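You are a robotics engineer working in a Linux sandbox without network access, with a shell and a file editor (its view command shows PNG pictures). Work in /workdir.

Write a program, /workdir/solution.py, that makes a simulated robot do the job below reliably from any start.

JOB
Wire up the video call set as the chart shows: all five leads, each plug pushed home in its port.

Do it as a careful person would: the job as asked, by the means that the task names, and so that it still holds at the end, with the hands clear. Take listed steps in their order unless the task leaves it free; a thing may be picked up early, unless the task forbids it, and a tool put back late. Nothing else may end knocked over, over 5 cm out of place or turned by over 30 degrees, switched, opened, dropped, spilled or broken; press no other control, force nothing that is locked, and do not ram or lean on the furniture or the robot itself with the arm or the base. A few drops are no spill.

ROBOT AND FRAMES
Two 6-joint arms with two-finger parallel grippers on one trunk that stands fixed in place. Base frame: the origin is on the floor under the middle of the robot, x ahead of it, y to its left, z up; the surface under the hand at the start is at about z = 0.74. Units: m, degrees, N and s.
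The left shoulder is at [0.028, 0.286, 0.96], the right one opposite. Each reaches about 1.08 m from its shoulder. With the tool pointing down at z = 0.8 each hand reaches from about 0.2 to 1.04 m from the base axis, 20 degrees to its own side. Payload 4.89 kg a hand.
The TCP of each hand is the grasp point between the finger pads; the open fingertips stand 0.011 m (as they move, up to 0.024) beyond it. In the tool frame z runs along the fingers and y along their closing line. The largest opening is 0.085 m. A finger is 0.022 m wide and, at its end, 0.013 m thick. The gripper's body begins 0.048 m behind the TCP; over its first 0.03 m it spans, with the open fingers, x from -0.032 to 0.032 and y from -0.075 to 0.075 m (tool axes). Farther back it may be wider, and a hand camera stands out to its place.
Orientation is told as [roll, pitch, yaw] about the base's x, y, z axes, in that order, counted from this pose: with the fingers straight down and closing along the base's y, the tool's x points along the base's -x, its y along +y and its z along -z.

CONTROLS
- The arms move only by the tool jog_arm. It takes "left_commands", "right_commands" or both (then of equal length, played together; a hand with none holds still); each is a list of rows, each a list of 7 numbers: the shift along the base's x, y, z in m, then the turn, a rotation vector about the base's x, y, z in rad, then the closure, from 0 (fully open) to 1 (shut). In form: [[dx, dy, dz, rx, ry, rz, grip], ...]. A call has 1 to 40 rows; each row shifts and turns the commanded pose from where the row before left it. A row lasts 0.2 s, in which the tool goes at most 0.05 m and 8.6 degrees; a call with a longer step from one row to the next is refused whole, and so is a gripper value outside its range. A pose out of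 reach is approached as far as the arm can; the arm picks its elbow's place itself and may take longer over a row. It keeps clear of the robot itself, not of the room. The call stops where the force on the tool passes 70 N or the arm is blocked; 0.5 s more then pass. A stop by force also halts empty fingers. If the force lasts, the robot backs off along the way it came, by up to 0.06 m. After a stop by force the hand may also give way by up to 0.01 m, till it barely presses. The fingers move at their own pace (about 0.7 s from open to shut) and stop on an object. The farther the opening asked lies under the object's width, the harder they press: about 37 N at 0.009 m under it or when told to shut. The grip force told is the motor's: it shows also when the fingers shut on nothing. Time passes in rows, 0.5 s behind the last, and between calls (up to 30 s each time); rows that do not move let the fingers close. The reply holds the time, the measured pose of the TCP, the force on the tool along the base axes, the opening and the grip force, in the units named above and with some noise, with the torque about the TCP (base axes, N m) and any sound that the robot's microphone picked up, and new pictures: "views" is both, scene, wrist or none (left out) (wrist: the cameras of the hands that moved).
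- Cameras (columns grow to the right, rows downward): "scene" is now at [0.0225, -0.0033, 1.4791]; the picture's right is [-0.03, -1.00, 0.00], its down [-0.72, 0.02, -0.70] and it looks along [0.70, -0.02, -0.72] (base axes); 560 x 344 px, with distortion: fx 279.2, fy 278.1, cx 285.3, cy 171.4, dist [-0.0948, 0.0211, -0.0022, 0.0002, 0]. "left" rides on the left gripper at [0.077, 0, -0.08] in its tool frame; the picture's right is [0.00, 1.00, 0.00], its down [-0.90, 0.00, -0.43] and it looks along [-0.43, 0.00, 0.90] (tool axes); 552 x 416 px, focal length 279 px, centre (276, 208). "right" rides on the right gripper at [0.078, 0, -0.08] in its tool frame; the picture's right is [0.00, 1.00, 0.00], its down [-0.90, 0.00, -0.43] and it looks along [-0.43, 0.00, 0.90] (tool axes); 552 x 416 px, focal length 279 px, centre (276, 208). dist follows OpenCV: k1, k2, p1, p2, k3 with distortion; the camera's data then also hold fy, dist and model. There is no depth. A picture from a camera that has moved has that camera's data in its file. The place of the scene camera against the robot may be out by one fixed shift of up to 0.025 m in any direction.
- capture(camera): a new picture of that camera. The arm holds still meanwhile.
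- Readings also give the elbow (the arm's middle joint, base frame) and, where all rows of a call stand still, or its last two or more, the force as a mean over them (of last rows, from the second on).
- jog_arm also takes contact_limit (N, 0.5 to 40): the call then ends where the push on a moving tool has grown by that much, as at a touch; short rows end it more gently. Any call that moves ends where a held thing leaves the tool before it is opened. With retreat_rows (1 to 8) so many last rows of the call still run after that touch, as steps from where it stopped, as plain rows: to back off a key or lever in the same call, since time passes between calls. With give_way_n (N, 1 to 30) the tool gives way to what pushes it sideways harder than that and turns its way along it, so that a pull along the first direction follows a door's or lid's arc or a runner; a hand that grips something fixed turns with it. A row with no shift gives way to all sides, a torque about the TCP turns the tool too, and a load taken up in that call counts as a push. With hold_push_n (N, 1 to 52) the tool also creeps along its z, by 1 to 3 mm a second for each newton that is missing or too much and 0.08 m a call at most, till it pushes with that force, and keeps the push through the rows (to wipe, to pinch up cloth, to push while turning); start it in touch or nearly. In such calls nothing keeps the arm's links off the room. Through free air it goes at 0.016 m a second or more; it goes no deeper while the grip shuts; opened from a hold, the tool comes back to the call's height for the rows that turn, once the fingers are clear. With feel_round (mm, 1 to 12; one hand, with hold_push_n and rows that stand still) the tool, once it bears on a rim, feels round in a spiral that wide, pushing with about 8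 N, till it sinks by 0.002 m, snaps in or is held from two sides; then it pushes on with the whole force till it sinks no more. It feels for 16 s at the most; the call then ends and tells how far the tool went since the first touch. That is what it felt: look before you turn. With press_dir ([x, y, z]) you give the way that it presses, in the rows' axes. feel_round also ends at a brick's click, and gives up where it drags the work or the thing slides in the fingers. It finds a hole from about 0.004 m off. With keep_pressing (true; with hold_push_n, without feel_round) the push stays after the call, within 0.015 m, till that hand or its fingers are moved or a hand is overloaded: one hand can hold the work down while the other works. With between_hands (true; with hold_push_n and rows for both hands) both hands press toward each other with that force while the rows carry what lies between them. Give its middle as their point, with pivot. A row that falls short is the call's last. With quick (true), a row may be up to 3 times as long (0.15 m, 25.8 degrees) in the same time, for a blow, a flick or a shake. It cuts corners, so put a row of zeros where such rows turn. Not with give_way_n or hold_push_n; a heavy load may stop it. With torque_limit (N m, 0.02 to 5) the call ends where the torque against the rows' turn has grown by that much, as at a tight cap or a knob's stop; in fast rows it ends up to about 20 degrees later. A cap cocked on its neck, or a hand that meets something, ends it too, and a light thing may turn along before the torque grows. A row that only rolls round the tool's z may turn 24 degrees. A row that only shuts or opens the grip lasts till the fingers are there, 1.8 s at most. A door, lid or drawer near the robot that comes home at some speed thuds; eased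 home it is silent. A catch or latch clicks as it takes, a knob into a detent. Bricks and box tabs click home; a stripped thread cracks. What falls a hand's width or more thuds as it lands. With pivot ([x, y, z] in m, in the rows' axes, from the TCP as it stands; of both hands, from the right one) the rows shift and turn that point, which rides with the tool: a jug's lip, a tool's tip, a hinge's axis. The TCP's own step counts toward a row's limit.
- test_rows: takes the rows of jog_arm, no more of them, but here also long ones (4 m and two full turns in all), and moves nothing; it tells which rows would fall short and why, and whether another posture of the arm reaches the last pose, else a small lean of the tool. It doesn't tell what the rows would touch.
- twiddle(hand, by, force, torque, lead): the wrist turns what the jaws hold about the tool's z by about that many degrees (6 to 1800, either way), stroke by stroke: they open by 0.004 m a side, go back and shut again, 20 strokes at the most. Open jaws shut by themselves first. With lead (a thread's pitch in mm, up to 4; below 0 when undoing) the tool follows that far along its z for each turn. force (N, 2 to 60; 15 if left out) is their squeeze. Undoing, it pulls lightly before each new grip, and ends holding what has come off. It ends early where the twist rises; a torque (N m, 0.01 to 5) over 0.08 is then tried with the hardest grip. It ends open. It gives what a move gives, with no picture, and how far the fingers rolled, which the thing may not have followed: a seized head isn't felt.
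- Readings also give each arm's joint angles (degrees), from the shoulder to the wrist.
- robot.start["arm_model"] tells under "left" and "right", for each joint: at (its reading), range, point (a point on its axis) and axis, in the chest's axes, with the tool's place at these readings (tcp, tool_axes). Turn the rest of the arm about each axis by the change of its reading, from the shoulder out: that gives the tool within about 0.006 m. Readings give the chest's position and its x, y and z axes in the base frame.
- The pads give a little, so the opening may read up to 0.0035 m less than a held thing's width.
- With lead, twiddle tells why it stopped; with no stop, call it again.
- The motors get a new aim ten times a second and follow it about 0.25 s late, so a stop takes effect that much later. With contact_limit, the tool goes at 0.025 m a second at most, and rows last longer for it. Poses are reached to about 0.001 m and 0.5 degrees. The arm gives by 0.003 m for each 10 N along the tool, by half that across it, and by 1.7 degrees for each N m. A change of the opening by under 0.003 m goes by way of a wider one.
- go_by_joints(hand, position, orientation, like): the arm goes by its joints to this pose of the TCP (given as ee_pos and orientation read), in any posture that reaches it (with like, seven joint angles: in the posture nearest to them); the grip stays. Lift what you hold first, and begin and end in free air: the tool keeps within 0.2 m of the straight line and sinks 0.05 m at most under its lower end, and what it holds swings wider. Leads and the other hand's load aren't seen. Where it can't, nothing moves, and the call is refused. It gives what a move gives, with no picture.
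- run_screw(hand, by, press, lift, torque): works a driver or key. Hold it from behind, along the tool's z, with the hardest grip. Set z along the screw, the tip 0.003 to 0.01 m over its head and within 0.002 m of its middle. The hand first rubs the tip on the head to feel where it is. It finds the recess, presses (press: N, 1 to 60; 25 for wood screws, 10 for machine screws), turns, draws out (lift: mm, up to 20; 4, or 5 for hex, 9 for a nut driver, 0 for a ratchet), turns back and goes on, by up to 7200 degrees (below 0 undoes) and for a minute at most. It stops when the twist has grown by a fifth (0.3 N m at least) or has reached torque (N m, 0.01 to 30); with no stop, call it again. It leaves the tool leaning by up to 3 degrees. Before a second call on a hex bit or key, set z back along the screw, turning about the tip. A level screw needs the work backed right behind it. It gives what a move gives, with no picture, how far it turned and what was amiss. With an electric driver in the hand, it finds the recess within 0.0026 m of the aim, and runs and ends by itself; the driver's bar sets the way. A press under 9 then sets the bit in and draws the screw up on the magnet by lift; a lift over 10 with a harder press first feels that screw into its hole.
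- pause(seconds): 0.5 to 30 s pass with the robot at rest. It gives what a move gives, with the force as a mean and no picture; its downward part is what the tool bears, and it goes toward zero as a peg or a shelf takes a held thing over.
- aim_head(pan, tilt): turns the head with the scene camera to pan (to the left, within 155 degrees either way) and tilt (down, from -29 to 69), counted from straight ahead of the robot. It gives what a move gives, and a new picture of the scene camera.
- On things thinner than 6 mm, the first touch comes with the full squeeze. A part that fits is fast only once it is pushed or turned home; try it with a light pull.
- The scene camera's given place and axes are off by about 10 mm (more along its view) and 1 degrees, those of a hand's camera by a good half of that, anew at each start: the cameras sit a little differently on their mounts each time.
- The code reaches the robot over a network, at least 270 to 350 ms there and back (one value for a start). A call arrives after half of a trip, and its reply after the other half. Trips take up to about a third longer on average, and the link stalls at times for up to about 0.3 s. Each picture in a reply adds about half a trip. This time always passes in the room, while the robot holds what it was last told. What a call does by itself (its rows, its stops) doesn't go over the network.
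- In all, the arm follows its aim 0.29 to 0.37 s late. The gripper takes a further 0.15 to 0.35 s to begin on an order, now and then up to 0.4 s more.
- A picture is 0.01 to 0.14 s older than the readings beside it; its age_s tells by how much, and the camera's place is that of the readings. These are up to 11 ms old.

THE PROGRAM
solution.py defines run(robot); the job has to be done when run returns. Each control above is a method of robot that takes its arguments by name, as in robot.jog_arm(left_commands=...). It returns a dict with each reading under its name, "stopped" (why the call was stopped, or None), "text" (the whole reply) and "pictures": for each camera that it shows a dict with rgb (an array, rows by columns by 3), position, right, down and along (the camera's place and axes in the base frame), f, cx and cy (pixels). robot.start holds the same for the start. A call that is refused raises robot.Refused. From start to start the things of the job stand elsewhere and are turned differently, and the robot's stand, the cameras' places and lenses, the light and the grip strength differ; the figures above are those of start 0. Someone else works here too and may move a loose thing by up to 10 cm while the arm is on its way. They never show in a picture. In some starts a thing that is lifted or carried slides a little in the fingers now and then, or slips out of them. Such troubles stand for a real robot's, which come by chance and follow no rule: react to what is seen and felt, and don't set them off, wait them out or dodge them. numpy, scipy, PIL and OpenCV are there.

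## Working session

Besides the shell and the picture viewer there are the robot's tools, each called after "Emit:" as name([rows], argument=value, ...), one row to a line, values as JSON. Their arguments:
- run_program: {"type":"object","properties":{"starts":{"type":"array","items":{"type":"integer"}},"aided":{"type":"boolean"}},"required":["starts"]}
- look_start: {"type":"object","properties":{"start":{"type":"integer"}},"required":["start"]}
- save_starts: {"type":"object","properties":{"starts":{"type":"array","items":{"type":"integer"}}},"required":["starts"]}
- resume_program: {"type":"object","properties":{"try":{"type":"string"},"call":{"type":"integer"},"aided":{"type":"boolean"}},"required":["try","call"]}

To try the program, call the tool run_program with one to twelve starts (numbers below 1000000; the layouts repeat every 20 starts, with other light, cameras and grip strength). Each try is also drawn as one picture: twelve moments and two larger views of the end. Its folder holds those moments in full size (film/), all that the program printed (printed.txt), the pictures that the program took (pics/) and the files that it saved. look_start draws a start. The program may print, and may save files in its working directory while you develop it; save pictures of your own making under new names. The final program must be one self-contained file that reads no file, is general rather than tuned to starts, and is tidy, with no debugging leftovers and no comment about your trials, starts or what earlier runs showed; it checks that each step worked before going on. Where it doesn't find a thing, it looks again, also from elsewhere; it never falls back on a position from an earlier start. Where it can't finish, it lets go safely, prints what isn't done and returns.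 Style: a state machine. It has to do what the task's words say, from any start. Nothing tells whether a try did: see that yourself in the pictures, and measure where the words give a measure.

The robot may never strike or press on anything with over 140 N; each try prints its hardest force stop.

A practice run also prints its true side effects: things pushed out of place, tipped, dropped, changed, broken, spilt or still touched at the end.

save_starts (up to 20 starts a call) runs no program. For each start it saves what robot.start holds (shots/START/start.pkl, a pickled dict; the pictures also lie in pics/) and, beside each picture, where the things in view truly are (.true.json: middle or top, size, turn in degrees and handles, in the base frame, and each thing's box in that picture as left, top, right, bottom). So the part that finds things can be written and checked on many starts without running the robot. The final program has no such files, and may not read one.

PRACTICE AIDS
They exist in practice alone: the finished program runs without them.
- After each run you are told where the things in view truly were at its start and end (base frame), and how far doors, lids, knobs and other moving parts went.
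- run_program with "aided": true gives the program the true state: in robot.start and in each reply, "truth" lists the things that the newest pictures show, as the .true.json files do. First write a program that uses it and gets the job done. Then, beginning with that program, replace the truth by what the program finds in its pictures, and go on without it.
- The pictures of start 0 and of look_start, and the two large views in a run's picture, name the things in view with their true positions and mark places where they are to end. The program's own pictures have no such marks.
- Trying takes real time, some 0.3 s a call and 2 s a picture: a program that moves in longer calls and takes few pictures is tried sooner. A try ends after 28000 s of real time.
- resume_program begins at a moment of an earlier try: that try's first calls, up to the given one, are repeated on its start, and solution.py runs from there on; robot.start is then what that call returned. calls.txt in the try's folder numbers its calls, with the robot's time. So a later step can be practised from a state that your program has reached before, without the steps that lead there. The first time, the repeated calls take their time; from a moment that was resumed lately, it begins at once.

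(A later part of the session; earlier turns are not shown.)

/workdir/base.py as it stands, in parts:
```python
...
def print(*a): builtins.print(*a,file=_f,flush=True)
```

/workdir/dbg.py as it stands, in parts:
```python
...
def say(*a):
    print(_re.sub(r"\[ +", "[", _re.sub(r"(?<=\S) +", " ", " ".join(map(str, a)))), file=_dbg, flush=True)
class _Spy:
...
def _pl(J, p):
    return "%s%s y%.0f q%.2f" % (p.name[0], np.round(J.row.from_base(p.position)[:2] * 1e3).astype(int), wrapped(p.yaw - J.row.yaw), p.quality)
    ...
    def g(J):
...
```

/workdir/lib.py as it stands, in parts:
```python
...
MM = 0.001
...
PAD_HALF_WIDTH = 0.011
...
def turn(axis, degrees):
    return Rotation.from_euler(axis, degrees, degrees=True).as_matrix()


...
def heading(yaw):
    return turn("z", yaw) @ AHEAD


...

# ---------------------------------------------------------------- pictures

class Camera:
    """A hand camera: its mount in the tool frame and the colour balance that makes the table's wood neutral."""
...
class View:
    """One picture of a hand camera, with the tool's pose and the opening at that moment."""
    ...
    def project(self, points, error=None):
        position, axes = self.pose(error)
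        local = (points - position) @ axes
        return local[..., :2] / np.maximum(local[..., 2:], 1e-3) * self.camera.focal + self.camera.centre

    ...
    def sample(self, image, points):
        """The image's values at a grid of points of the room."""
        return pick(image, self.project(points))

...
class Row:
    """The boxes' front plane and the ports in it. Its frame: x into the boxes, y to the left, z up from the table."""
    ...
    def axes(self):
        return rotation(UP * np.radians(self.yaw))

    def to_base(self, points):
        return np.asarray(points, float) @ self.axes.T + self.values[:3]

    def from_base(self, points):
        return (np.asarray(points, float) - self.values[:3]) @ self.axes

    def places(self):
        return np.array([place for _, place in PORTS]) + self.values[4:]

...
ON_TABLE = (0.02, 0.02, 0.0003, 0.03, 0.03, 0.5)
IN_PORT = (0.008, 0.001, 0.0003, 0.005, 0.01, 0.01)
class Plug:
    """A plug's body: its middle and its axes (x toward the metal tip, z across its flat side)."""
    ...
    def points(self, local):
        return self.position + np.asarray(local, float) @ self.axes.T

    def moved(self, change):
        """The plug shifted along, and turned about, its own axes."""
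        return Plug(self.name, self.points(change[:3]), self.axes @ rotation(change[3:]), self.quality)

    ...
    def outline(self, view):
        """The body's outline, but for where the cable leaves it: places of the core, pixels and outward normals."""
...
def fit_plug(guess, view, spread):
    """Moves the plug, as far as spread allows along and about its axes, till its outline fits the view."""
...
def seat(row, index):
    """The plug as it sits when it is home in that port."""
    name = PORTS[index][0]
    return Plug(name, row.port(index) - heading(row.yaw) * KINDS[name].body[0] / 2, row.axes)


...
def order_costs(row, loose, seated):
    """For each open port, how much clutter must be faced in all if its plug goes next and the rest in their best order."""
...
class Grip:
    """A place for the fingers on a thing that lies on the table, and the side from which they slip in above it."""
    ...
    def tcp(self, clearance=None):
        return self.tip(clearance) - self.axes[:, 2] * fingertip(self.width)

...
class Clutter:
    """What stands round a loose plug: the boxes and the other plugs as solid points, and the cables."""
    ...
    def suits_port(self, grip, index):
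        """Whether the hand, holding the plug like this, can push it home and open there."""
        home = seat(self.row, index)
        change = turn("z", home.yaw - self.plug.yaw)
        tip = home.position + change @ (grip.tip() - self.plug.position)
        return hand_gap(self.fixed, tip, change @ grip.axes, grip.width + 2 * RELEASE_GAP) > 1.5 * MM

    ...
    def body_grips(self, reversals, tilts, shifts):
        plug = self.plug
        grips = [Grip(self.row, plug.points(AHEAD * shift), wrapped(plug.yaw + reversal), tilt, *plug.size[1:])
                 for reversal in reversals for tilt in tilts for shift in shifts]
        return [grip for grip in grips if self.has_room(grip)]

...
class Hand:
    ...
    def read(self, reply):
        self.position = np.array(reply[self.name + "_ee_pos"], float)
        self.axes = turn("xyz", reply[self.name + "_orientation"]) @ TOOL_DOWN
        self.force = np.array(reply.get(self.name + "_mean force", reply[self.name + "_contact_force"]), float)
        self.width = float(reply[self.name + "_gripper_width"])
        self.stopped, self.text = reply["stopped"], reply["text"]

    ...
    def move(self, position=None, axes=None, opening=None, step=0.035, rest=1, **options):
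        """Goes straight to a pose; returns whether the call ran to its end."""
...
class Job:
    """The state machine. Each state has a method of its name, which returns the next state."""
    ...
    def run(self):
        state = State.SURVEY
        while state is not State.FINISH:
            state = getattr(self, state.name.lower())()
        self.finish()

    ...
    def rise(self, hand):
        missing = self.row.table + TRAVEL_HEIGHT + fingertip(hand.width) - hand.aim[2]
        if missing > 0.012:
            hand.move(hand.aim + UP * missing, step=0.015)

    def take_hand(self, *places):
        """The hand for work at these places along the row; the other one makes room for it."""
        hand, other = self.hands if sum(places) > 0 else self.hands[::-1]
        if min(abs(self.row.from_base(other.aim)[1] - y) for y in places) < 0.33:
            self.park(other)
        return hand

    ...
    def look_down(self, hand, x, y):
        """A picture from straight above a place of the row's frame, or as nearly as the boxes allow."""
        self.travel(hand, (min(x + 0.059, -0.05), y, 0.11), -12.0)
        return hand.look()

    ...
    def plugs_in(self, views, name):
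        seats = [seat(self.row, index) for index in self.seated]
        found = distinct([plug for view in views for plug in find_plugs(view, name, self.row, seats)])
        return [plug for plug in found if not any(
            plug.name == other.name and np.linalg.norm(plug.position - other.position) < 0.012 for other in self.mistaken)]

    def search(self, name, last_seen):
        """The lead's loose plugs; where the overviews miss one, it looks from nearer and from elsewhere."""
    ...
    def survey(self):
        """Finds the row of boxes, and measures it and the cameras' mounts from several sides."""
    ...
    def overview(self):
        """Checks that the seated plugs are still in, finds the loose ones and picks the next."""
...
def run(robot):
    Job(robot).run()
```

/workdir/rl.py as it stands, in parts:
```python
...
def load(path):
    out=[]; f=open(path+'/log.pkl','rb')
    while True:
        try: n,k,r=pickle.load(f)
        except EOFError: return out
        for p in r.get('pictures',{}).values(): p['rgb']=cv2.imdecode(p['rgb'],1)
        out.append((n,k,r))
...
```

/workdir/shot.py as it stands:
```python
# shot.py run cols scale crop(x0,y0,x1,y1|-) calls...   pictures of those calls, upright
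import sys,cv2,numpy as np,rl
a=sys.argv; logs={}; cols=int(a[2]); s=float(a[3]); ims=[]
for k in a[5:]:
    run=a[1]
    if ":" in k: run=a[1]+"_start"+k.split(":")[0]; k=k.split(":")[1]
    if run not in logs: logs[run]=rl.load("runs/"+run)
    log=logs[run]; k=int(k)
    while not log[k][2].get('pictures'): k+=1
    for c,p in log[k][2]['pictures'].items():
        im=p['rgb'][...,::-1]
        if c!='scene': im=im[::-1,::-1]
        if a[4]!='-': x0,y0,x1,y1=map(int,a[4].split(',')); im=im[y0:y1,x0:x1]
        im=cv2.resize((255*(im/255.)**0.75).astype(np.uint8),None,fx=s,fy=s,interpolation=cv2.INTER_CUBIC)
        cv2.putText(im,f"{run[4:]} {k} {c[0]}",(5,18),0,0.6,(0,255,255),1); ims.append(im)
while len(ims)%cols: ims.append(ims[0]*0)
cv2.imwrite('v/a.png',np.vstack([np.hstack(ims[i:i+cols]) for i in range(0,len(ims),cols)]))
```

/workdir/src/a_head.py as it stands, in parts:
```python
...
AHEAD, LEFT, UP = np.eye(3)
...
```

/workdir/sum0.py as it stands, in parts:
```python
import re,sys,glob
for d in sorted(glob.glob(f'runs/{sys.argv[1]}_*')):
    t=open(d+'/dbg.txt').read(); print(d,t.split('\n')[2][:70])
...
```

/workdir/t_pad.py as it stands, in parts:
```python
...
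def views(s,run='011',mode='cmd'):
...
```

```bash
cd /workdir && (git --version && printf 'runs\nshots\nv\nold\npics\nstart0\n__pycache__\n' > .gitignore && git add -A >/dev/null && git -c user.name=a -c user.email=a@b commit -qm "first state machine") ; cat > t_plan.py <<'E'
import time,lib
from lib import *
row=Row(0.8,0,0)
P=[("green",-.08,.18,0),("red",-.15,.30,10),("green",-.08,.12,0),("red",-.15,.24,10),("blue",-.1,.05,-20),("blue",-.12,-.01,-20),("yellow",-.2,-.22,0),("white",-.06,-.11,0),("yellow",-.2,-.28,0),("white",-.06,-.17,0)]
loose={i:Plug(n,row.to_base([x,y,.005]),turn("z",a)) for i,(n,x,y,a) in enumerate(P)}
t=time.time(); print({k:round(v,2) for k,v in order_costs(row,loose,set()).items()},time.time()-t)
for i in loose:
    t=time.time(); c=Clutter(row,loose[i],[p for j,p in loose.items() if j!=i],set(range(10))-{i})
    gs=[g for g in c.body_grips((0,), (15, 8, 22, 28), (-0.002, 0.0, -0.005)) if c.suits_port(g,i)]
    print(i,[(g.tilt,round((g.point-loose[i].position)@loose[i].axes[:,0]*1e3)) for g in gs],round(time.time()-t,2))
E
python3 t_plan.py
```

```text
{0: np.float64(5.33), 1: np.float64(4.52), 2: np.float64(3.99), 3: np.float64(4.61), 4: np.float64(4.05), 5: np.float64(4.07), 6: np.float64(4.34), 7: np.float64(3.99), 8: np.float64(4.57), 9: np.float64(5.06)} 0.1386547088623047
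0 [(15, -2), (15, 0), (15, -5), (22, -2), (22, 0), (22, -5), (28, -2), (28, 0), (28, -5)] 0.03
1 [(15, -2), (15, 0), (15, -5), (22, -2), (22, 0), (22, -5), (28, -2), (28, 0), (28, -5)] 0.02
2 [(15, -2), (15, 0), (15, -5), (22, -2), (22, 0), (22, -5), (28, -2), (28, 0), (28, -5)] 0.03
3 [(15, -2), (15, 0), (15, -5), (8, -2), (8, 0), (8, -5), (22, -2), (22, 0), (22, -5), (28, -2), (28, 0), (28, -5)] 0.02
4 [(15, -2), (15, 0), (15, -5), (8, -2), (8, 0), (8, -5), (22, -2), (22, 0), (22, -5), (28, -2), (28, 0), (28, -5)] 0.03
5 [(15, -2), (15, 0), (15, -5), (8, -2), (8, 0), (8, -5), (22, -2), (22, 0), (22, -5), (28, -2), (28, 0), (28, -5)] 0.03
6 [(15, -2), (15, 0), (15, -5), (8, -2), (8, 0), (8, -5), (22, -2), (22, 0), (22, -5), (28, -2), (28, 0), (28, -5)] 0.02
7 [(15, -2), (15, 0), (15, -5), (8, -2), (8, 0), (8, -5), (22, -2), (22, 0), (22, -5), (28, -2), (28, 0), (28, -5)] 0.02
8 [(15, -2), (15, 0), (15, -5), (8, -2), (8, 0), (8, -5), (22, -2), (22, 0), (22, -5), (28, -2), (28, 0), (28, -5)] 0.03
9 [(15, -2), (15, -5), (8, -2), (8, -5), (22, -2), (22, 0), (22, -5), (28, -2), (28, 0), (28, -5)] 0.03bash: git: command not found
```

Emit:
run_program(starts=[0,1,2,3], aided=true)

```text
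start 0: the program ran to its end; ended at 837 s after 356 calls; force stops 0; side effects: none; picture: runs/014_start0/film.png
truly, at the start (base frame, m): green lead middle [0.584, 0.083, 0.742]; green plug middle [0.715, 0.106, 0.745], turned -93.0 degrees; green plug middle [0.713, 0.032, 0.745], turned -103.0 degrees; red lead middle [0.645, 0.259, 0.742]; red plug middle [0.774, 0.23, 0.745], turned -116.0 degrees; red plug middle [0.748, 0.176, 0.745], turned -116.0 degrees; blue lead middle [0.659, 0.049, 0.743]; blue plug middle [0.787, 0.072, 0.745], turned -89.0 degrees; blue plug middle [0.79, 0.012, 0.745], turned -95.0 degrees; yellow lead middle [0.574, -0.235, 0.743]; yellow plug middle [0.703, -0.19, 0.746], turned -84.0 degrees; yellow plug middle [0.705, -0.25, 0.746], turned -78.0 degrees; white lead middle [0.679, -0.209, 0.742]; white plug middle [0.802, -0.165, 0.746], turned -84.0 degrees; white plug middle [0.812, -0.224, 0.746], turned -83.0 degrees; orange drive middle [0.61, -0.54, 0.748], turned -87.0 degrees
truly, at the end (base frame, m): green lead middle [0.726, 0.183, 0.753]; green plug middle [0.852, 0.092, 0.77], turned -90.0 degrees; red lead middle [0.724, 0.107, 0.754]; red plug middle [0.849, 0.176, 0.77], turned -90.0 degrees; red plug middle [0.849, 0.032, 0.77], turned -90.0 degrees; blue lead middle [0.723, -0.072, 0.755]; blue plug middle [0.851, -0.028, 0.77], turned -90.0 degrees; blue plug middle [0.85, -0.108, 0.771], turned -90.0 degrees; yellow lead middle [0.727, -0.253, 0.753]; yellow plug middle [0.854, -0.168, 0.77], turned -90.0 degrees; yellow plug middle [0.854, -0.308, 0.77], turned -90.0 degrees; white lead middle [0.727, -0.278, 0.755]; white plug middle [0.851, -0.228, 0.77], turned -90.0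 degrees; white plug middle [0.851, -0.368, 0.77], turned -90.0 degrees; power supply middle [0.67, 0.4, 0.781], turned 0.0 degrees; blue drive middle [0.76, -0.54, 0.748], turned -94.0 degrees
All five leads are plugged in.

start 1: the program ran to its end; ended at 587 s after 257 calls; force stops 0; side effects: none; picture: runs/014_start1/film.png
truly, at the start (base frame, m): green lead middle [0.654, 0.111, 0.742]; green plug middle [0.753, 0.202, 0.745], turned -61.0 degrees; green plug middle [0.783, 0.149, 0.745], turned -61.0 degrees; red lead middle [0.555, 0.368, 0.742]; red plug middle [0.688, 0.371, 0.745], turned -102.0 degrees; red plug middle [0.675, 0.312, 0.745], turned -102.0 degrees; blue lead middle [0.61, 0.012, 0.742]; blue plug middle [0.729, 0.07, 0.745], turned -77.0 degrees; blue plug middle [0.743, 0.012, 0.745], turned -77.0 degrees; yellow lead middle [0.506, -0.281, 0.743]; yellow plug middle [0.618, -0.207, 0.747], turned -66.0 degrees; yellow plug middle [0.639, -0.259, 0.746], turned -68.0 degrees; white lead middle [0.644, -0.162, 0.742]; white plug middle [0.74, -0.071, 0.746], turned -59.0 degrees; white plug middle [0.77, -0.123, 0.746], turned -59.0 degrees; power supply middle [0.62, 0.5, 0.781], turned 0.0 degrees
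truly, at the end (base frame, m): green lead middle [0.683, 0.247, 0.753]; green plug middle [0.803, 0.192, 0.77], turned -90.0 degrees; red lead middle [0.675, 0.213, 0.754]; red plug middle [0.799, 0.276, 0.77], turned -90.0 degrees; red plug middle [0.799, 0.132, 0.77], turned -90.0 degrees; blue lead middle [0.673, 0.025, 0.755]; blue plug middle [0.8, 0.072, 0.77], turned -90.0 degrees; blue plug middle [0.801, -0.008, 0.77], turned -90.0 degrees; yellow lead middle [0.681, -0.169, 0.752]; yellow plug middle [0.803, -0.069, 0.77], turned -87.0 degrees; yellow plug middle [0.803, -0.208, 0.77], turned -90.0 degrees; white lead middle [0.675, -0.191, 0.754]; white plug middle [0.801, -0.128, 0.77], turned -90.0 degrees; white plug middle [0.801, -0.268, 0.77], turned -90.0 degrees; power supply middle [0.62, 0.5, 0.781], turned 0.0 degrees; blue drive middle [0.71, -0.44, 0.748], turned -94.0 degrees
truly, parts that move: green mailer left inner wall turns from 90 (shut) to 0 (open) degrees: 0 at the start, 0 to 0 on the way, 0 at the end
All five leads are plugged in.

start 2: the program ran to its end; ended at 659 s after 315 calls; force stops 0; side effects: none; picture: runs/014_start2/film.png
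truly, at the start (base frame, m): green lead middle [0.495, 0.186, 0.742]; green plug middle [0.622, 0.235, 0.745], turned -85.0 degrees; green plug middle [0.627, 0.175, 0.745], turned -85.0 degrees; red lead middle [0.369, 0.253, 0.742]; red plug middle [0.496, 0.291, 0.745], turned -86.0 degrees; red plug middle [0.5, 0.231, 0.745], turned -86.0 degrees; blue lead middle [0.455, -0.021, 0.742]; blue plug middle [0.574, 0.049, 0.745], turned -72.0 degrees; blue plug middle [0.582, -0.011, 0.745], turned -70.0 degrees; yellow lead middle [0.492, -0.169, 0.742]; yellow plug middle [0.631, -0.173, 0.746], turned -117.0 degrees; yellow plug middle [0.604, -0.227, 0.746], turned -117.0 degrees; white lead middle [0.414, -0.1, 0.743]; white plug middle [0.538, -0.068, 0.746], turned -89.0 degrees; white plug middle [0.549, -0.125, 0.746], turned -92.0 degrees; power supply middle [0.47, 0.5, 0.781], turned 0.0 degrees
truly, at the end (base frame, m): green lead middle [0.529, 0.259, 0.754]; green plug middle [0.653, 0.358, 0.77], turned -90.0 degrees; green plug middle [0.653, 0.192, 0.77], turned -90.0 degrees; red lead middle [0.529, 0.229, 0.755]; red plug middle [0.649, 0.276, 0.77], turned -90.0 degrees; red plug middle [0.649, 0.132, 0.77], turned -90.0 degrees; blue lead middle [0.523, 0.037, 0.754]; blue plug middle [0.65, 0.072, 0.77], turned -90.0 degrees; blue plug middle [0.651, -0.008, 0.77], turned -90.0 degrees; yellow lead middle [0.53, -0.164, 0.755]; yellow plug middle [0.654, -0.068, 0.77], turned -90.0 degrees; yellow plug middle [0.654, -0.208, 0.77], turned -90.0 degrees; white lead middle [0.525, -0.189, 0.753]; white plug middle [0.65, -0.128, 0.769], turned -90.0 degrees; white plug middle [0.651, -0.268, 0.77], turned -90.0 degrees; power supply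 middle [0.47, 0.5, 0.781], turned 0.0 degrees
All five leads are plugged in.

start 3: the program ran to its end; ended at 677 s after 294 calls; force stops 0; side effects: none; picture: runs/014_start3/film.png
truly, at the start (base frame, m): green lead middle [0.61, 0.212, 0.742]; green plug middle [0.744, 0.226, 0.745], turned -97.0 degrees; green plug middle [0.737, 0.167, 0.745], turned -97.0 degrees; red lead middle [0.622, 0.363, 0.742]; red plug middle [0.736, 0.43, 0.745], turned -73.0 degrees; red plug middle [0.754, 0.373, 0.745], turned -73.0 degrees; blue lead middle [0.66, -0.042, 0.743]; blue plug middle [0.752, 0.046, 0.745], turned -64.0 degrees; blue plug middle [0.791, -0.001, 0.745], turned -59.0 degrees; yellow lead middle [0.652, -0.228, 0.742]; yellow plug middle [0.767, -0.158, 0.746], turned -71.0 degrees; yellow plug middle [0.787, -0.215, 0.746], turned -72.0 degrees; white lead middle [0.545, -0.101, 0.742]; white plug middle [0.659, -0.033, 0.746], turned -71.0 degrees; white plug middle [0.677, -0.09, 0.746], turned -72.0 degrees; power supply middle [0.62, 0.55, 0.781], turned 0.0 degrees
truly, at the end (base frame, m): green lead middle [0.68, 0.299, 0.758]; green plug middle [0.802, 0.242, 0.77], turned -90.0 degrees; red lead middle [0.676, 0.273, 0.754]; red plug middle [0.799, 0.326, 0.77], turned -90.0 degrees; red plug middle [0.799, 0.182, 0.77], turned -90.0 degrees; blue lead middle [0.682, 0.043, 0.754]; blue plug middle [0.8, 0.122, 0.77], turned -89.0 degrees; blue plug middle [0.8, 0.042, 0.769], turned -90.0 degrees; yellow lead middle [0.675, -0.088, 0.754]; yellow plug middle [0.803, -0.018, 0.77], turned -90.0 degrees; yellow plug middle [0.804, -0.158, 0.77], turned -90.0 degrees; white lead middle [0.69, -0.102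, 0.756]; white plug middle [0.801, -0.078, 0.77], turned -90.0 degrees; white plug middle [0.801, -0.218, 0.77], turned -90.0 degrees; power supply middle [0.62, 0.55, 0.781], turned 0.0 degrees; blue drive middle [0.71, -0.39, 0.748], turned -94.0 degrees
All five leads are plugged in.
```

```bash
cd /workdir && cut -c1-170 runs/014_start0/dbg.txt | sed 's/^\(overview[^|]*\)|.*/\1/'
```

```text
survey #3-22 -> OVERVIEW [863.6 -68.3 739.4 -0.2] (cpu 16.5)
overview #23-26 -> INSPECT seated 
inspect #27-28 -> GRASP port 1 l r[-91 297] y-26 q0.70 try 1 CARRY tilt 15 yaw -26 shift -2 clr 1.0 entry [0. 0.] 
grasp #29-33 -> CARRY w19.7 g36 
carry #34-36 -> INSERT w19.7 g37 
     #37 [-22.2 244.9 52.3] F [-1. -0.1 -1.3] w19.7 heard: snap stopped in row 13 (left hand): the force on the tool changed by as much as was asked; the 
insert #37-37 -> RELEASE at [0.7 0.9 0. ] 
release #38-39 -> OVERVIEW 
overview #40-43 -> INSPECT seated 1 
inspect #44-45 -> GRASP port 0 l g[-153 174] y-3 q1.00 try 1 CARRY tilt 15 yaw -3 shift -2 clr 1.0 entry [0. 0.] 
grasp #46-50 -> CARRY w11.2 g37 
carry #51-53 -> INSERT w10.6 g36 
     #54 [-24.2 327.6 51.9] F [-1.4 0.7 0.3] w10.6 heard: snap stopped in row 15 (left hand): the force on the tool changed by as much as was asked; the 
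insert #54-54 -> RELEASE at [-2. 1.5 0.4] 
release #55-56 -> OVERVIEW 
overview #57-60 -> INSPECT seated 01 
inspect #61-62 -> GRASP port 8 r y[-162 -183] y12 q0.86 try 1 CARRY tilt 8 yaw 12 shift -2 clr 4.5 entry [0. -4.] 
grasp #63-71 -> CARRY w15.5 g36 
carry #72-74 -> INSERT w15.0 g37 
     #75 [-17.2 -238.4 54.2] F [-18. -0.8 1.2] w15.0 heard: snap
insert #75-75 -> RELEASE at [1. 1.3 0.7] 
release #76-77 -> OVERVIEW 
overview #78-81 -> INSPECT seated 018 
inspect #82-83 -> GRASP port 9 r w[-51 -156] y7 q1.00 try 1 CARRY tilt 15 yaw 7 shift -2 clr 1.0 entry [0. 0.] 
grasp #84-88 -> CARRY w12.0 g37 
carry #89-91 -> INSERT w12.0 g36 
     #92 [-20.5 -299.2 52. ] F [-1.3 -0.5 -0.4] w12.0 heard: snap stopped in row 14 (right hand): the force on the tool changed by as much as was asked; the
insert #92-92 -> RELEASE at [2. -0.2 0.9] 
release #93-94 -> OVERVIEW 
overview #95-98 -> INSPECT seated 0189 
inspect #99-101 -> GRASP port 7 r w[-61 -96] y4 q1.00 try 1 CARRY tilt 15 yaw 3 shift -2 clr 1.0 entry [0. 0.] 
grasp #102-106 -> CARRY w12.0 g36 
carry #107-109 -> INSERT w12.0 g38 
     #110 [-20.3 -158.7 52.2] F [-16.5 -0.2 4.2] w12.0 heard: snap
insert #110-110 -> RELEASE at [2.2 1.2 0.6] 
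release #111-112 -> OVERVIEW 
overview #113-116 -> INSPECT seated 01789 
inspect #117-119 -> GRASP port 6 r y[-136 -132] y60 q0.98 try 1 CARRY tilt 15 yaw 60 shift -2 clr 1.0 entry [0. 0.] 
grasp #120-124 -> CARRY w15.4 g37 
carry #125-127 -> INSERT w14.7 g37 
     #128 [-18.5 -98.8 49.1] F [-0.4 -0.3 -0.5] w15.1 heard: snap stopped in row 15 (right hand): the force on the tool changed by as much as was asked; the
insert #128-128 -> RELEASE at [2.2 1.1 -1.5] 
release #129-130 -> OVERVIEW 
overview #131-134 -> INSPECT seated 016789 
inspect #135-137 -> GRASP port 5 l b[-75 81] y-5 q0.98 try 1 CARRY tilt 15 yaw -5 shift -2 clr 1.0 entry [0. 0.] 
grasp #138-142 -> CARRY w16.8 g37 
carry #143-145 -> INSERT w16.8 g37 
     #146 [-30.3 -41.2 52.6] F [-2.7 0.1 -0.4] w16.8 stopped in row 11 (left hand): the force on the tool changed by as much as was asked; the 
     #148 [-20.7 -41.2 53.3] F [-0.7 1.6 1.3] w16.8 the left tool went since the first touch: [0.0093, 0.0004, 0.0015] heard: snap stopped in row 3 (left hand): it sank a
insert #146-148 -> RELEASE at [1.2 -0.6 0.4] 
release #149-150 -> OVERVIEW 
overview #151-154 -> INSPECT seated 0156789 
inspect #155-157 -> GRASP port 4 l b[-69 139] y6 q0.98 try 1 CARRY tilt 15 yaw 6 shift -2 clr 1.0 entry [0. 0.] 
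grasp #158-162 -> CARRY w16.8 g37 
carry #163-165 -> INSERT w16.8 g37 
     #166 [-21.7 40.1 53. ] F [-1.8 -0.5 -0.1] w16.8 heard: snap stopped in row 13 (left hand): the force on the tool changed by as much as was asked; the 
insert #166-166 -> RELEASE at [1.1 0.4 0.4] 
release #167-168 -> OVERVIEW 
overview #169-172 -> INSPECT seated 01456789 
inspect #173-175 -> GRASP port 2 l g[-148 96] y-53 q1.00 try 1 CARRY tilt 15 yaw -54 shift -2 clr 1.0 entry [0. 0.] 
grasp #176-180 -> CARRY w11.2 g37 
carry #181-183 -> INSERT w10.3 g37 
     #184 [-21.1 160.8 52.1] F [-2. 0. 0.8] w10.3 heard: snap stopped in row 16 (left hand): the force on the tool changed by as much as was asked; the 
insert #184-184 -> RELEASE at [0.7 0.9 1. ] 
release #185-186 -> OVERVIEW 
overview #187-190 -> INSPECT seated 012456789 
inspect #191-193 -> GRASP port 3 l r[-61 204] y-3 q0.98 try 1 CARRY tilt 15 yaw -3 shift -2 clr 1.0 entry [0. 0.] 
grasp #194-198 -> CARRY w20.0 g37 
     #200 [-60.5 130.7 95.5] F [0. 0.1 0.1] w0.0 stopped in row 9 (left hand): the held thing left the tool; the commanded pose is now the 
carry #199-200 -> SET_DOWN w0.0 g30 
set_down #201-202 -> OVERVIEW 
   gap 9 #207-208 -0.3
overview #203-208 -> INSPECT seated 012456789 
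inspect #209-210 -> GRASP port 3 l r[-45 139] y-25 q0.96 try 2 PULL_CLEAR tilt 0 yaw -29 shift -174 clr 1.0 entry [0. 0.] 
grasp #211-214 -> PULL_CLEAR w5.0 g37 
     #216 [-210.5 209. 31.9] F [2.5 -0.4 0.7] w5.0 stopped in row 4 (left hand): the force on the tool changed by as much as was asked; the c
pull_clear #215-219 -> OVERVIEW 
overview #220-223 -> INSPECT seated 012456789 
inspect #224-226 -> GRASP port 3 l r[-46 144] y-26 q0.96 try 3 PULL_CLEAR tilt 0 yaw -22 shift -70 clr 1.0 entry [0. 0.] 
grasp #227-230 -> PULL_CLEAR w3.7 g37 
     #232 [-111. 173. 30.7] F [1.8 0.1 -0.5] w3.7 stopped in row 3 (left hand): the held thing left the tool; the commanded pose is now the 
pull_clear #231-235 -> OVERVIEW 
overview #236-239 -> INSPECT seated 012456789 
inspect #240-242 -> GRASP port 3 l r[-43 150] y-17 q0.82 try 4 PULL_CLEAR tilt 0 yaw -21 shift -65 clr 1.0 entry [0. 0.] 
grasp #243-246 -> PULL_CLEAR w4.1 g37 
     #248 [-106.1 171.2 31.3] F [2.5 0.7 0.8] w4.1 stopped in row 3 (left hand): the force on the tool changed by as much as was asked; the c
pull_clear #247-251 -> OVERVIEW 
overview #252-255 -> INSPECT seated 012456789 
inspect #256-258 -> GRASP port 3 l r[-44 151] y-14 q0.69 try 5 PULL_CLEAR tilt 0 yaw -18 shift -55 clr 1.0 entry [0. 0.] 
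grasp #259-262 -> PULL_CLEAR w3.8 g37 
     #264 [-98.4 167.5 33.1] F [1.4 0.3 -0.9] w3.8 stopped in row 3 (left hand): the force on the tool changed by as much as was asked; the c
pull_clear #263-267 -> OVERVIEW 
overview #268-271 -> INSPECT seated 012456789 
inspect #272-274 -> GRASP port 3 l r[-45 150] y-16 q0.71 try 6 SET_DOWN tilt 28 yaw -16 shift -18 clr 4.5 entry [0. -8.] 
grasp #275-284 -> OVERVIEW w12.1 g0 
   gap 2 #289-290 0.9
overview #285-297 -> INSPECT seated 012456789 
inspect #298-299 -> GRASP port 3 l r[-40 164] y-19 q0.90 try 7 SET_DOWN tilt 28 yaw -19 shift -18 clr 1.0 entry [0. 0.] 
grasp #300-304 -> SET_DOWN w19.9 g37 
     #305 [-68.6 174.4 55.1] F [-0.5 -0.6 -1.7] w19.9 stopped in row 5 (left hand): the force on the tool changed by as much as was asked; the c
     #306 [-103.1 147.5 81.5] F [0.9 0.1 -0.3] w0.0 stopped in row 7 (left hand): the held thing left the tool; the commanded pose is now the 
set_down #305-310 -> OVERVIEW 
overview #311-314 -> INSPECT seated 012456789 
inspect #315-317 -> GRASP port 3 l r[-72 145] y-32 q1.00 try 8 CARRY tilt 8 yaw -32 shift -2 clr 4.5 entry [0. 0.] 
grasp #318-322 -> CARRY w19.7 g37 
carry #323-325 -> INSERT w19.7 g37 
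     #326 [-20. 100.6 54.3] F [-1.8 -0.2 -0.5] w19.7 heard: snap stopped in row 13 (left hand): the force on the tool changed by as much as was asked; the 
insert #326-326 -> RELEASE at [0.2 0.6 -0.6] 
release #327-328 -> OVERVIEW 
overview #329-332 -> FINAL_CHECK seated 0123456789 
   gap 0 #333-334 0.1
   gap 1 #335-336 -0.2
   gap 2 #337-338 0.9
   gap 3 #339-341 -0.1
   gap 4 #342-343 -0.1
   gap 5 #344-346 -1.4
   gap 6 #347-348 -1.2
   gap 7 #349-350 -1.4
   gap 8 #351-352 -2.5
   gap 9 #353-354 -1.3
final_check #333-354 -> FINISH 
finish #355-356 -> 
```

```bash
cd /workdir && cat > sum.py <<'E'
# sum.py run[_startN] [-v]: one line per episode; plain successes are folded
import re,sys,glob
verbose='-v' in sys.argv
for d in sorted(glob.glob(f'runs/{sys.argv[1]}*' if '_' not in sys.argv[1] else f'runs/{sys.argv[1]}'),key=lambda d:int(d.split('start')[1])):
    t=open(d+'/dbg.txt').read()
    t=t.replace('the force on the tool changed by as much as was asked','LIM').replace('the held thing left the tool','LEFT').replace('stopped in row','r')
    t=re.sub(r' \((left|right) hand\):','',t); t=re.sub(r'(LIM|LEFT);.*','\\1',t)
    print('==',d[5:],re.search(r'survey \S+ -> \S+ ?(.*)',t)[1][:40])
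    eps=re.split(r'(?m)^(?=inspect )',t); ok=[]
    def flush():
        if ok: print('  ok:',' '.join(ok)); ok.clear()
    for e in eps:
        L=e.strip().split('\n'); m=re.match(r'inspect #(\d+)-\d+ -> (\w+) port (\d) (\w) (.*)',L[0])
        gaps=re.findall(r'gap (\d) #\S+ (\S+)',e); extra=[]
        if m:
            states=[l.split()[0] for l in L if not l.startswith(' ')]
            ev=[l for l in L if l.startswith('     #')]
            if states[:5]==['inspect','grasp','carry','insert','release'] and len(ev)<=2 and not verbose:
                ok.append(m[3]+('s' if 'clr 4.5' in m[5] else '')+('e' if 'entry [0. 0.]' not in m[5] else '')+('f' if 'first touch' in e else '')+('' if 'snap' in e else 'N'))
                rest=L[[i for i,l in enumerate(L) if l.startswith('release')][0]+1:]
            else:
                flush(); print(f'  #{m[1]} p{m[3]}',m[5].replace('entry [0. 0.]','').replace('clr 1.0','')); rest=L[1:]
        else: rest=L[1:]
        out=[]
        for l in rest:
            mo=re.match(r'overview #(\d+)-(\d+) -> (\w+) seated (\d*)',l)
            if mo:
                if int(mo[2])-int(mo[1])>5: out.append(f'overview #{mo[1]}-{mo[2]} seated {mo[4]}')
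            elif l.startswith('   gap'): pass
            elif l.startswith(('finish','release')) : pass
            else: out.append(re.sub(r'(\d)\.\d(?=[^w]*\] F)','\\1',l.strip())[:120].replace(' -> OVERVIEW','').replace(' -> ','>'))
        if gaps: out.append('gaps '+' '.join(f'{a}:{b}' for a,b in gaps))
        if out: flush(); print('     ',' | '.join(out))
    flush()
E
for s in 1 2 3; do python3 sum.py 014_start$s; done; python3 shot.py 014 3 0.9 - 0:192 0:203 0:209 0:225 0:273 0:316
```

```text
== 014_start1 [814. 32.2 739.6 0. ] (cpu 15.5)
  #27 p1 r[-125 338] y-12 q1.00 try 1 CARRY tilt 15 yaw -12 shift -2   
      grasp #29-33>CARRY w19.7 g37 | #34 [-132 340 90] F [0.6 0.1 -0.3] w0.0 r 8 LEFT | carry #34-34>SET_DOWN w0.0 g30 | set_down #35-36
  ok: 6se 8 9
      overview #93-99 seated 689
  ok: 7se 5 4 0 2
      overview #188-194 seated 02456789 | gaps 5:-2.2
  ok: 3s 1
      overview #226-233 seated 0123456789 | final_check #234-255>FINISH | gaps 0:-1.2 2:-1.5 0:-0.7 1:-0.4 2:-0.2 3:-1.1 4:-1.9 5:-0.2 6:-0.2 7:-1.2 8:-0.3 9:-1.0
== 014_start2 [664.4 31.4 739.6 0. ] (cpu 15.1)
  ok: 9s 7 4 5 3se 1 0 2
  #171 p6 y[-32 -205] y-31 q0.95 try 1 PULL_CLEAR tilt 0 yaw -11 shift -161   
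      grasp #174-177>PULL_CLEAR w2.9 g26 | pull_clear #178-182
  ok: 8
  #204 p6 y[-85 -174] y-20 q0.76 try 2 CARRY tilt 8 yaw -20 shift -2 clr 4.5 entry [0. -4.] 
      #212 [-90 -173 39] F [-0.3 -0.4 1. ] w23.2 r 3 LIM | grasp #207-214 w23.2 g0
  #219 p6 y[-82 -168] y-13 q0.74 try 3 CARRY tilt 8 yaw -13 shift -2 clr 4.5 entry [0. -4.] 
      #227 [-86 -166 39] F [-0.3 -0.9 1.4] w23.2 r 3 LIM | grasp #222-229 w23.3 g0 | overview #230-237 seated 012345789
  #238 p6 y[-79 -162] y-9 q0.71 try 4 SET_DOWN tilt 0 yaw -9 shift -0 clr 4.5 entry [-4. 4.] 
      #242 [-82 -157 41] F [0. -0.3 2.3] w2.8 r 14 LIM | grasp #241-243 w2.8 g0 | overview #244-258 seated 012345789
  #259 p6 y[-78 -161] y-10 q0.76 try 5 PULL_CLEAR tilt 0 yaw 6 shift -48   
      grasp #261-264>PULL_CLEAR w3.1 g24 | pull_clear #265-269
  ok: 6
      final_check #292-313>FINISH | gaps 0:0.2 1:-1.2 2:-0.6 3:-0.6 4:-0.9 5:-0.4 6:-1.6 7:0.7 8:-0.2 9:-2.4
== 014_start3 [814.6 81.8 740.4 -0. ] (cpu 15.2)
  ok: 1 0 2 7 4 5 6
      overview #147-153 seated 0124567 | gaps 5:2.2
  ok: 8 9
  #188 p3 r[-38 292] y38 q1.00 try 1 PULL_CLEAR tilt 0 yaw 26 shift -118   
      #193 [-138 232 23. ] F [0.4 0. 0.5] w13.2 r 5 LIM | grasp #191-195>PULL_CLEAR w3.2 g26 | #197 [-210 212 33] F [2.3 -0.1 0.5] w3.2 r 17 LIM | pull_clear #196-200 | overview #201-207 seated 012456789 | gaps 5:0.2
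  #208 p3 r[-47 243] y16 q0.81 try 2 SET_DOWN tilt 0 yaw 16 shift -18 clr 4.5 entry [0. -8.] 
      grasp #211-219>SET_DOWN w20.2 g26 | #220 [-64 229 47] F [0.4 -1. -0.3] w20.2 r 3 LIM | #222 [-96 198 28] F [0.3 0.3 0.7] w20.2 r 13 LIM | set_down #220-226 | gaps 1:2.3
  ok: 3s
      final_check #253-256>RESEAT | reseat #257-259>INSERT | #260 [-20 243 48] F [-2.5 0.6 2.1] w20.0 r 6 LIM | insert #260-264>RELEASE at [2.8 -0.4 -2. ] | final_check #271-292>FINISH | gaps 1:5.3 0:-0.9 1:3.2 0:1.8 1:-0.2 2:0.4 3:0.0 4:0.3 5:-0.3 6:-0.4 7:-0.1 8:-0.9 9:-1.1
```

View /workdir/v/a.png

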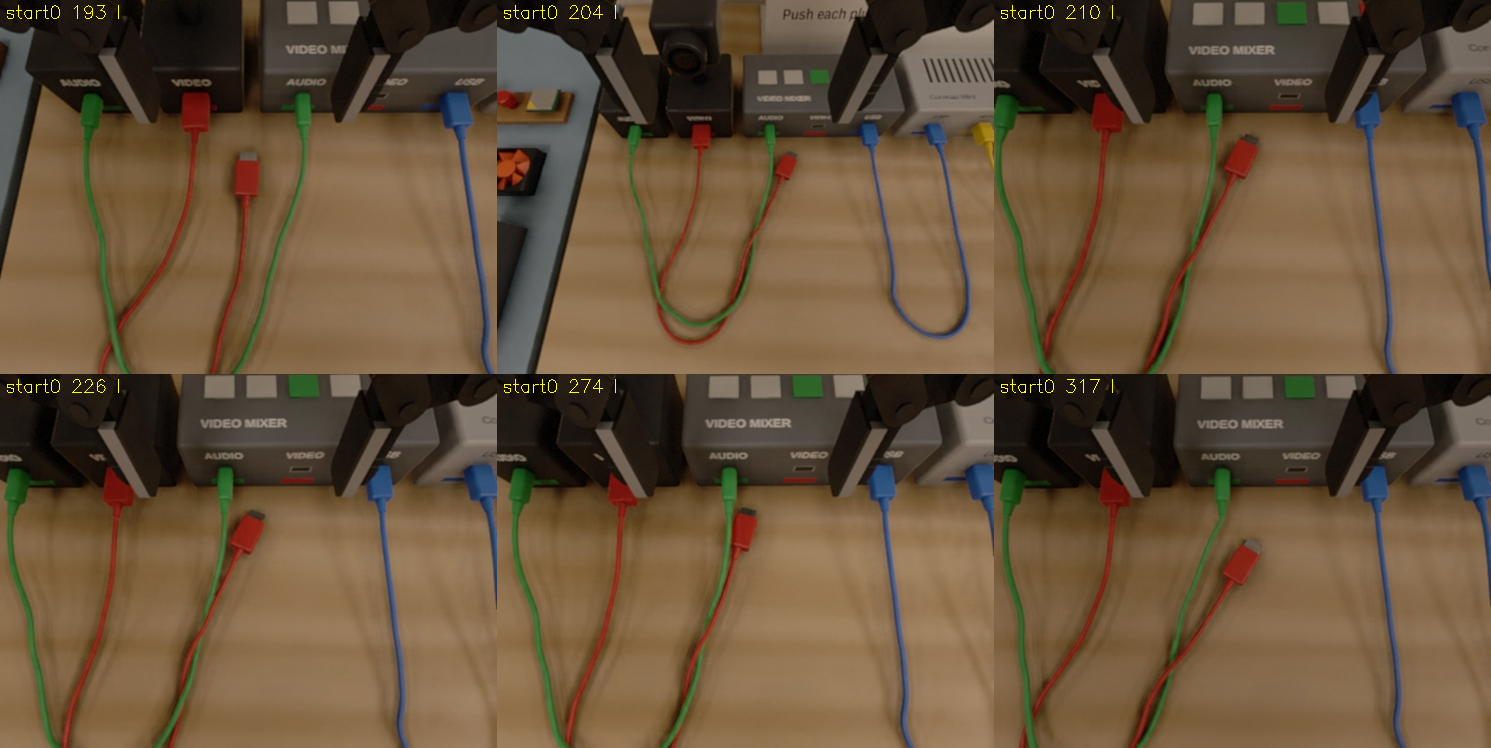

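```bash
cd /workdir && cat > rv.py <<'E'
# rebuilds the views of a run
import pickle,rl,lib,numpy as np,cv2
from lib import *
np.set_printoptions(precision=1,suppress=True,linewidth=200)
def load(run):
    d='runs/'+run; raw=[]; f=open(d+'/log.pkl','rb')
    while True:
        try: raw.append(pickle.load(f))
        except EOFError: break
    recs={}; f=open(d+'/views.pkl','rb')
    while True:
        try: r=pickle.load(f); recs[r['n']]=r
        except EOFError: break
    def get(n):
        while n not in recs: n+=1
        r=recs[n]; c=Camera.__new__(Camera); c.__dict__.update(r['camera'])
        v=View(c,cv2.imdecode(raw[n][2]['pictures'][r['hand']]['rgb'],1),r['position'],r['axes'],r['opening'])
        row=Row(0,0,0)
        if r['row'] is not None: row.values=r['row']
        v.row=row; v.rec=r; v.n=n; v.truth=raw[n][2].get('truth'); v.loose={i:Plug(*p) for i,p in r['loose'].items()}
        return v
    get.raw=raw; get.recs=recs
    return get
def tile(v,plugs,centre,r=45,z=4,img=None,label='',pts=None):
    c=np.round(centre).astype(int)
    im=(255*np.clip(v.rgb/230,0,1)**0.75).astype(np.uint8)[...,::-1] if img is None else np.repeat(np.clip(img*255,0,255).astype(np.uint8)[...,None],3,2)
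    im=cv2.copyMakeBorder(np.ascontiguousarray(im),400,400,400,400,0)[c[1]-r+400:c[1]+r+400,c[0]-r+400:c[0]+r+400]
    im=cv2.resize(im,None,fx=z,fy=z,interpolation=cv2.INTER_CUBIC)
    f=lambda p:tuple(np.round((p-c+r+0.5)*z-0.5).astype(int).tolist())
    for p,col in zip(plugs,[(255,255,0),(255,0,255),(0,255,255)]*9):
        for q in p.outline(v)[1]: cv2.circle(im,f(q),1,col,-1)
    if pts is not None:
        for q in pts: cv2.circle(im,f(q),1,(0,0,0),-1)
    im=np.ascontiguousarray(im[::-1,::-1]); cv2.putText(im,label,(3,14),0,0.5,(255,255,255),1)
    return im
def sheet(ims,cols,out='v/a.png'):
    ims=list(ims)
    while len(ims)%cols: ims.append(ims[0]*0)
    cv2.imwrite(out,np.vstack([np.hstack(ims[i:i+cols]) for i in range(0,len(ims),cols)]))
E
cat > t_gap.py <<'E'
from rv import *
import re
ims=[]
for s in range(4):
    run=f'014_start{s}'; get=load(run)
    for i,n,g in re.findall(r'gap (\d) #\d+-(\d+) (\S+)',open(f'runs/{run}/dbg.txt').read()):
        if g=='None' or abs(float(g))<1.75: continue
        v=get(int(n)); home=seat(v.row,int(i))
        p=max((fit_plug(home.moved(np.r_[-out, np.zeros(5)]), v, IN_PORT) for out in (0.0, 0.005, 0.010)),key=lambda plug: plug.quality)
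        T=[t for t in v.truth if t['name']==home.name+' plug']; t=min(T,key=lambda t:np.linalg.norm(t['centre']-home.position))
        print(s,i,n,g,'true',(home.points([(home.kind.tip-.01)/2,0,0])-t['centre'])*1e3,t['yaw'],t['tilt'],'q%.2f'%p.quality)
        ims.append(tile(v,[home,p],v.project(home.position),r=40,z=3,label=f'{s} {i} #{n} {g}'))
sheet(ims,5)
E
python3 t_gap.py
```

```text
0 8 352 -2.5 true [-2.7  0.1 -0.6] -90.0 90 q0.85
1 5 194 -2.2 true [-1.5  0.2 -0.4] -90.0 90 q0.88
1 4 244 -1.9 true [-0.5  0.2 -0.4] -90.0 89 q0.87
2 9 313 -2.4 true [-0.6 -0.5 -0.4] -90.0 90 q0.82
3 5 153 2.2 true [ 0.1 -0.8  1.4] -90.0 92 q0.89
3 1 232 2.3 true [ 3.2  2.3 -0.6] -85.0 89 q0.92
3 1 252 5.3 true [3.2 2.3 0.4] -85.0 89 q0.90
3 1 256 3.2 true [3.2 2.3 0.4] -85.0 89 q0.90
3 0 272 1.8 true [-0.2 -0.4  0.4] -90.0 90 q0.78
```

View /workdir/v/a.png

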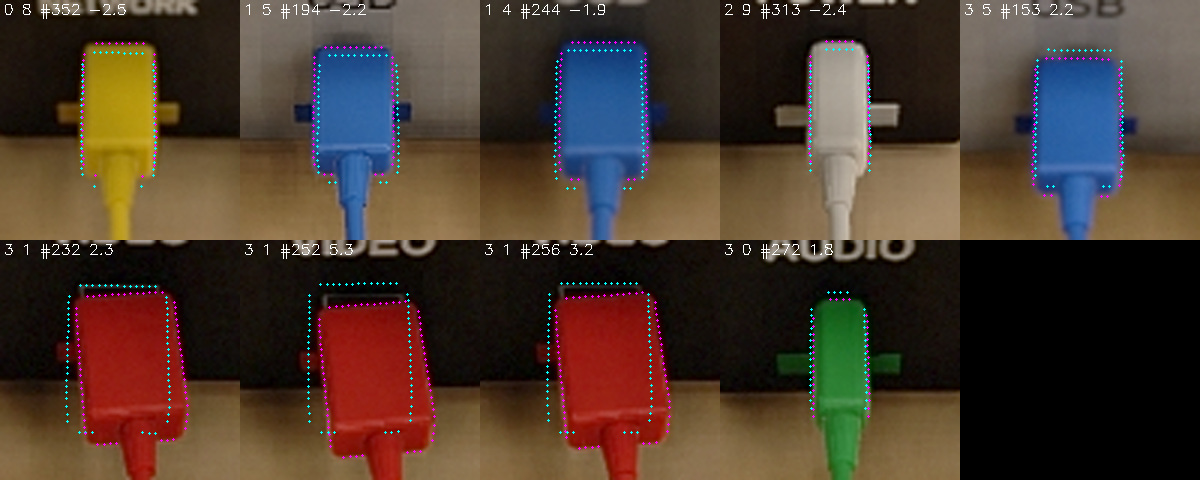

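```bash
cd /workdir && cat > t_gap.py <<'E'
from rv import *
import re,sys
def foot_offset(view,row,index):
    step=0.25*MM
    x,y=np.meshgrid(np.arange(-40,41)*step,row.places()[index]+np.r_[-0.024:-0.012:MM,0.013:0.025:MM])
    r,_,b=cv2.split(view.sample(view.rgb,row.to_base(np.stack([x,y,0*x],-1))))
    fall=-ndimage.gaussian_filter1d(np.median(r-b,axis=0),4.0,order=1,mode="nearest")
    return (np.argmax(fall[16:-16])-24)*step
R=[]
for s in range(4):
    run=f'014_start{s}'; get=load(run)
    for i,n,g in re.findall(r'gap (\d) #\d+-(\d+) (\S+)',open(f'runs/{run}/dbg.txt').read()):
        v=get(int(n)); home=seat(v.row,int(i)); o=foot_offset(v,v.row,int(i))
        v.position=v.position-o*heading(v.row.yaw)
        p=max((fit_plug(home.moved(np.r_[-out, np.zeros(5)]), v, (0.008,0.002,0.0002,0.005,0.01,0.06)) for out in (0.0, 0.005, 0.010)),key=lambda plug: plug.quality)
        R.append((int(i),s,float(g),o*1e3,(home.position-p.position)@home.axes[:,0]*1e3,p.yaw-home.yaw,p.quality))
for i in range(10): print(i,' | '.join('s%d %.1f f%.1f => %.1f y%.0f'%r[1:6] for r in R if r[0]==i))
E
python3 t_gap.py
cat > x_drag.py <<'E'

def _exp(J):
    J.survey(); J.overview()
    for k,(port,tilt,force,turned) in enumerate([(0,0,3,0),(1,15,3,0),(4,0,6,0),(6,0,2,0),(7,20,4,0),(9,0,4,0),(3,0,4,1),(2,15,4,1)]):
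        plug=J.loose[port]; x,y,_=J.row.from_base(plug.position); hand=J.take_hand(y)
        v=J.look_down(hand,x,y); plug=fit_plug(plug,v,ON_TABLE)
        g=Grip(J.row,plug.position+heading(0)*(PAD_HALF_WIDTH*0.8 if tilt else 0),0.0,tilt,0.0,plug.size[2])
        hand.move(g.tcp(0.06),g.axes,0.0,rest=4); hand.move(g.tcp(plug.size[2]+0.002),step=0.01,contact_limit=4)
        way=np.array([-0.04,0,0]) if not turned else np.array([0,0.03,0])
        hand.move(rest=3,hold_push_n=force,press_dir=[0,0,-1.0]); say('pressed',hand.force,J.row.from_base(hand.position)*1e3)
        hand.move(hand.aim+way,step=0.004,rest=1,hold_push_n=force,press_dir=[0,0,-1.0]); say('dragged',hand.force,J.row.from_base(hand.position)*1e3)
        J.rise(hand); v=J.look_down(hand,x+way[0]/2,y)
        say(port,tilt,force,'before',_pl(J,plug),'after',[_pl(J,p) for p in J.plugs_in([v],plug.name)])
Job.run=_exp
E
cat lib.py dbg.py x_drag.py > solution.py
```

```text
0 s0 0.1 f2.0 => 2.2 y-0 | s1 -1.2 f3.3 => 2.0 y0 | s1 -0.7 f3.3 => 2.5 y-0 | s2 0.2 f1.8 => 1.9 y0 | s3 -0.9 f3.3 => 2.3 y1 | s3 1.8 f0.5 => 2.3 y1
1 s0 -0.2 f2.8 => 2.5 y0 | s1 -0.4 f2.8 => 2.3 y0 | s2 -1.2 f3.8 => 2.4 y-1 | s3 2.3 f3.3 => 5.5 y5 | s3 5.3 f0.2 => 5.5 y5 | s3 3.2 f2.8 => 5.9 y5 | s3 -0.2 f3.0 => 2.1 y-0
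2 s0 0.9 f2.3 => 3.2 y-1 | s0 0.9 f2.3 => 3.2 y-2 | s1 -1.5 f3.5 => 1.9 y-1 | s1 -0.2 f2.3 => 2.0 y0 | s2 -0.6 f2.5 => 1.8 y0 | s3 0.4 f2.5 => 2.9 y-0
3 s0 -0.1 f2.0 => 1.8 y-0 | s1 -1.1 f4.2 => 2.1 y-1 | s2 -0.6 f3.0 => 2.3 y-0 | s3 0.0 f2.5 => 2.1 y-0
4 s0 -0.1 f2.5 => 2.3 y-0 | s1 -1.9 f4.2 => 2.1 y-0 | s2 -0.9 f3.3 => 2.3 y-0 | s3 0.3 f2.0 => 2.3 y0
5 s0 -1.4 f3.3 => 1.8 y-1 | s1 -2.2 f4.5 => 2.3 y-0 | s1 -0.2 f-1.2 => -1.4 y-0 | s2 -0.4 f2.5 => 2.1 y0 | s3 2.2 f1.0 => 3.2 y-0 | s3 0.2 f2.5 => 2.7 y-0 | s3 -0.3 f3.0 => 2.7 y-0
6 s0 -1.2 f2.8 => 1.6 y1 | s1 -0.2 f2.3 => 2.0 y2 | s2 -1.6 f3.0 => 1.4 y1 | s3 -0.4 f2.5 => 2.2 y1
7 s0 -1.4 f3.5 => 2.0 y-0 | s1 -1.2 f3.5 => 2.3 y-0 | s2 0.7 f2.5 => 3.2 y0 | s3 -0.1 f2.8 => 2.6 y0
8 s0 -2.5 f4.0 => 1.5 y-0 | s1 -0.3 f2.8 => 2.5 y0 | s2 -0.2 f2.5 => 2.3 y-0 | s3 -0.9 f2.8 => 1.8 y-1
9 s0 -0.3 f2.5 => 2.1 y-1 | s0 -1.3 f3.3 => 1.9 y-0 | s1 -1.0 f3.0 => 1.9 y0 | s2 -2.4 f4.5 => 2.1 y-0 | s3 -1.1 f3.3 => 2.1 y-1
```

Emit:
run_program(starts=[4], aided=true)

```text
start 4: the program ran to its end; ended at 212 s after 101 calls; force stops 0; side effects: none; picture: runs/015_start4/film.png
truly, at the start (base frame, m): green lead middle [0.597, 0.093, 0.742]; green plug middle [0.689, 0.055, 0.745], turned -89.0 degrees; green plug middle [0.691, -0.005, 0.745], turned -89.0 degrees; red lead middle [0.53, 0.268, 0.742]; red plug middle [0.662, 0.286, 0.745], turned -96.0 degrees; red plug middle [0.656, 0.226, 0.745], turned -96.0 degrees; blue lead middle [0.478, 0.036, 0.742]; blue plug middle [0.61, 0.054, 0.745], turned -95.0 degrees; blue plug middle [0.604, -0.006, 0.745], turned -95.0 degrees; yellow lead middle [0.455, -0.297, 0.742]; yellow plug middle [0.555, -0.207, 0.746], turned -61.0 degrees;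 yellow plug middle [0.585, -0.259, 0.746], turned -61.0 degrees; white lead middle [0.591, -0.168, 0.742]; white plug middle [0.707, -0.153, 0.746], turned -75.0 degrees; white plug middle [0.723, -0.211, 0.746], turned -75.0 degrees; orange drive middle [0.51, -0.49, 0.748], turned -87.0 degrees
truly, at the end (base frame, m): green lead middle [0.593, 0.1, 0.742]; green plug middle [0.686, 0.055, 0.745], turned -93.0 degrees; green plug middle [0.691, 0.012, 0.745], turned -80.0 degrees; red lead middle [0.525, 0.272, 0.742]; red plug middle [0.649, 0.286, 0.745], turned -97.0 degrees; red plug middle [0.657, 0.242, 0.745], turned -97.0 degrees; blue lead middle [0.465, 0.032, 0.742]; blue plug middle [0.583, 0.053, 0.745], turned -99.0 degrees; blue plug middle [0.604, -0.006, 0.745], turned -95.0 degrees; yellow lead middle [0.448, -0.3, 0.742]; yellow plug middle [0.537, -0.206, 0.746], turned -61.0 degrees; yellow plug middle [0.585, -0.259, 0.746], turned -61.0 degrees; white lead middle [0.575, -0.166, 0.742]; white plug middle [0.695, -0.153, 0.746], turned -74.0 degrees; white plug middle [0.699, -0.212, 0.746], turned -75.0 degrees; wiring chart middle [0.956, -0.03, 0.883], turned -90.0 degrees
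```

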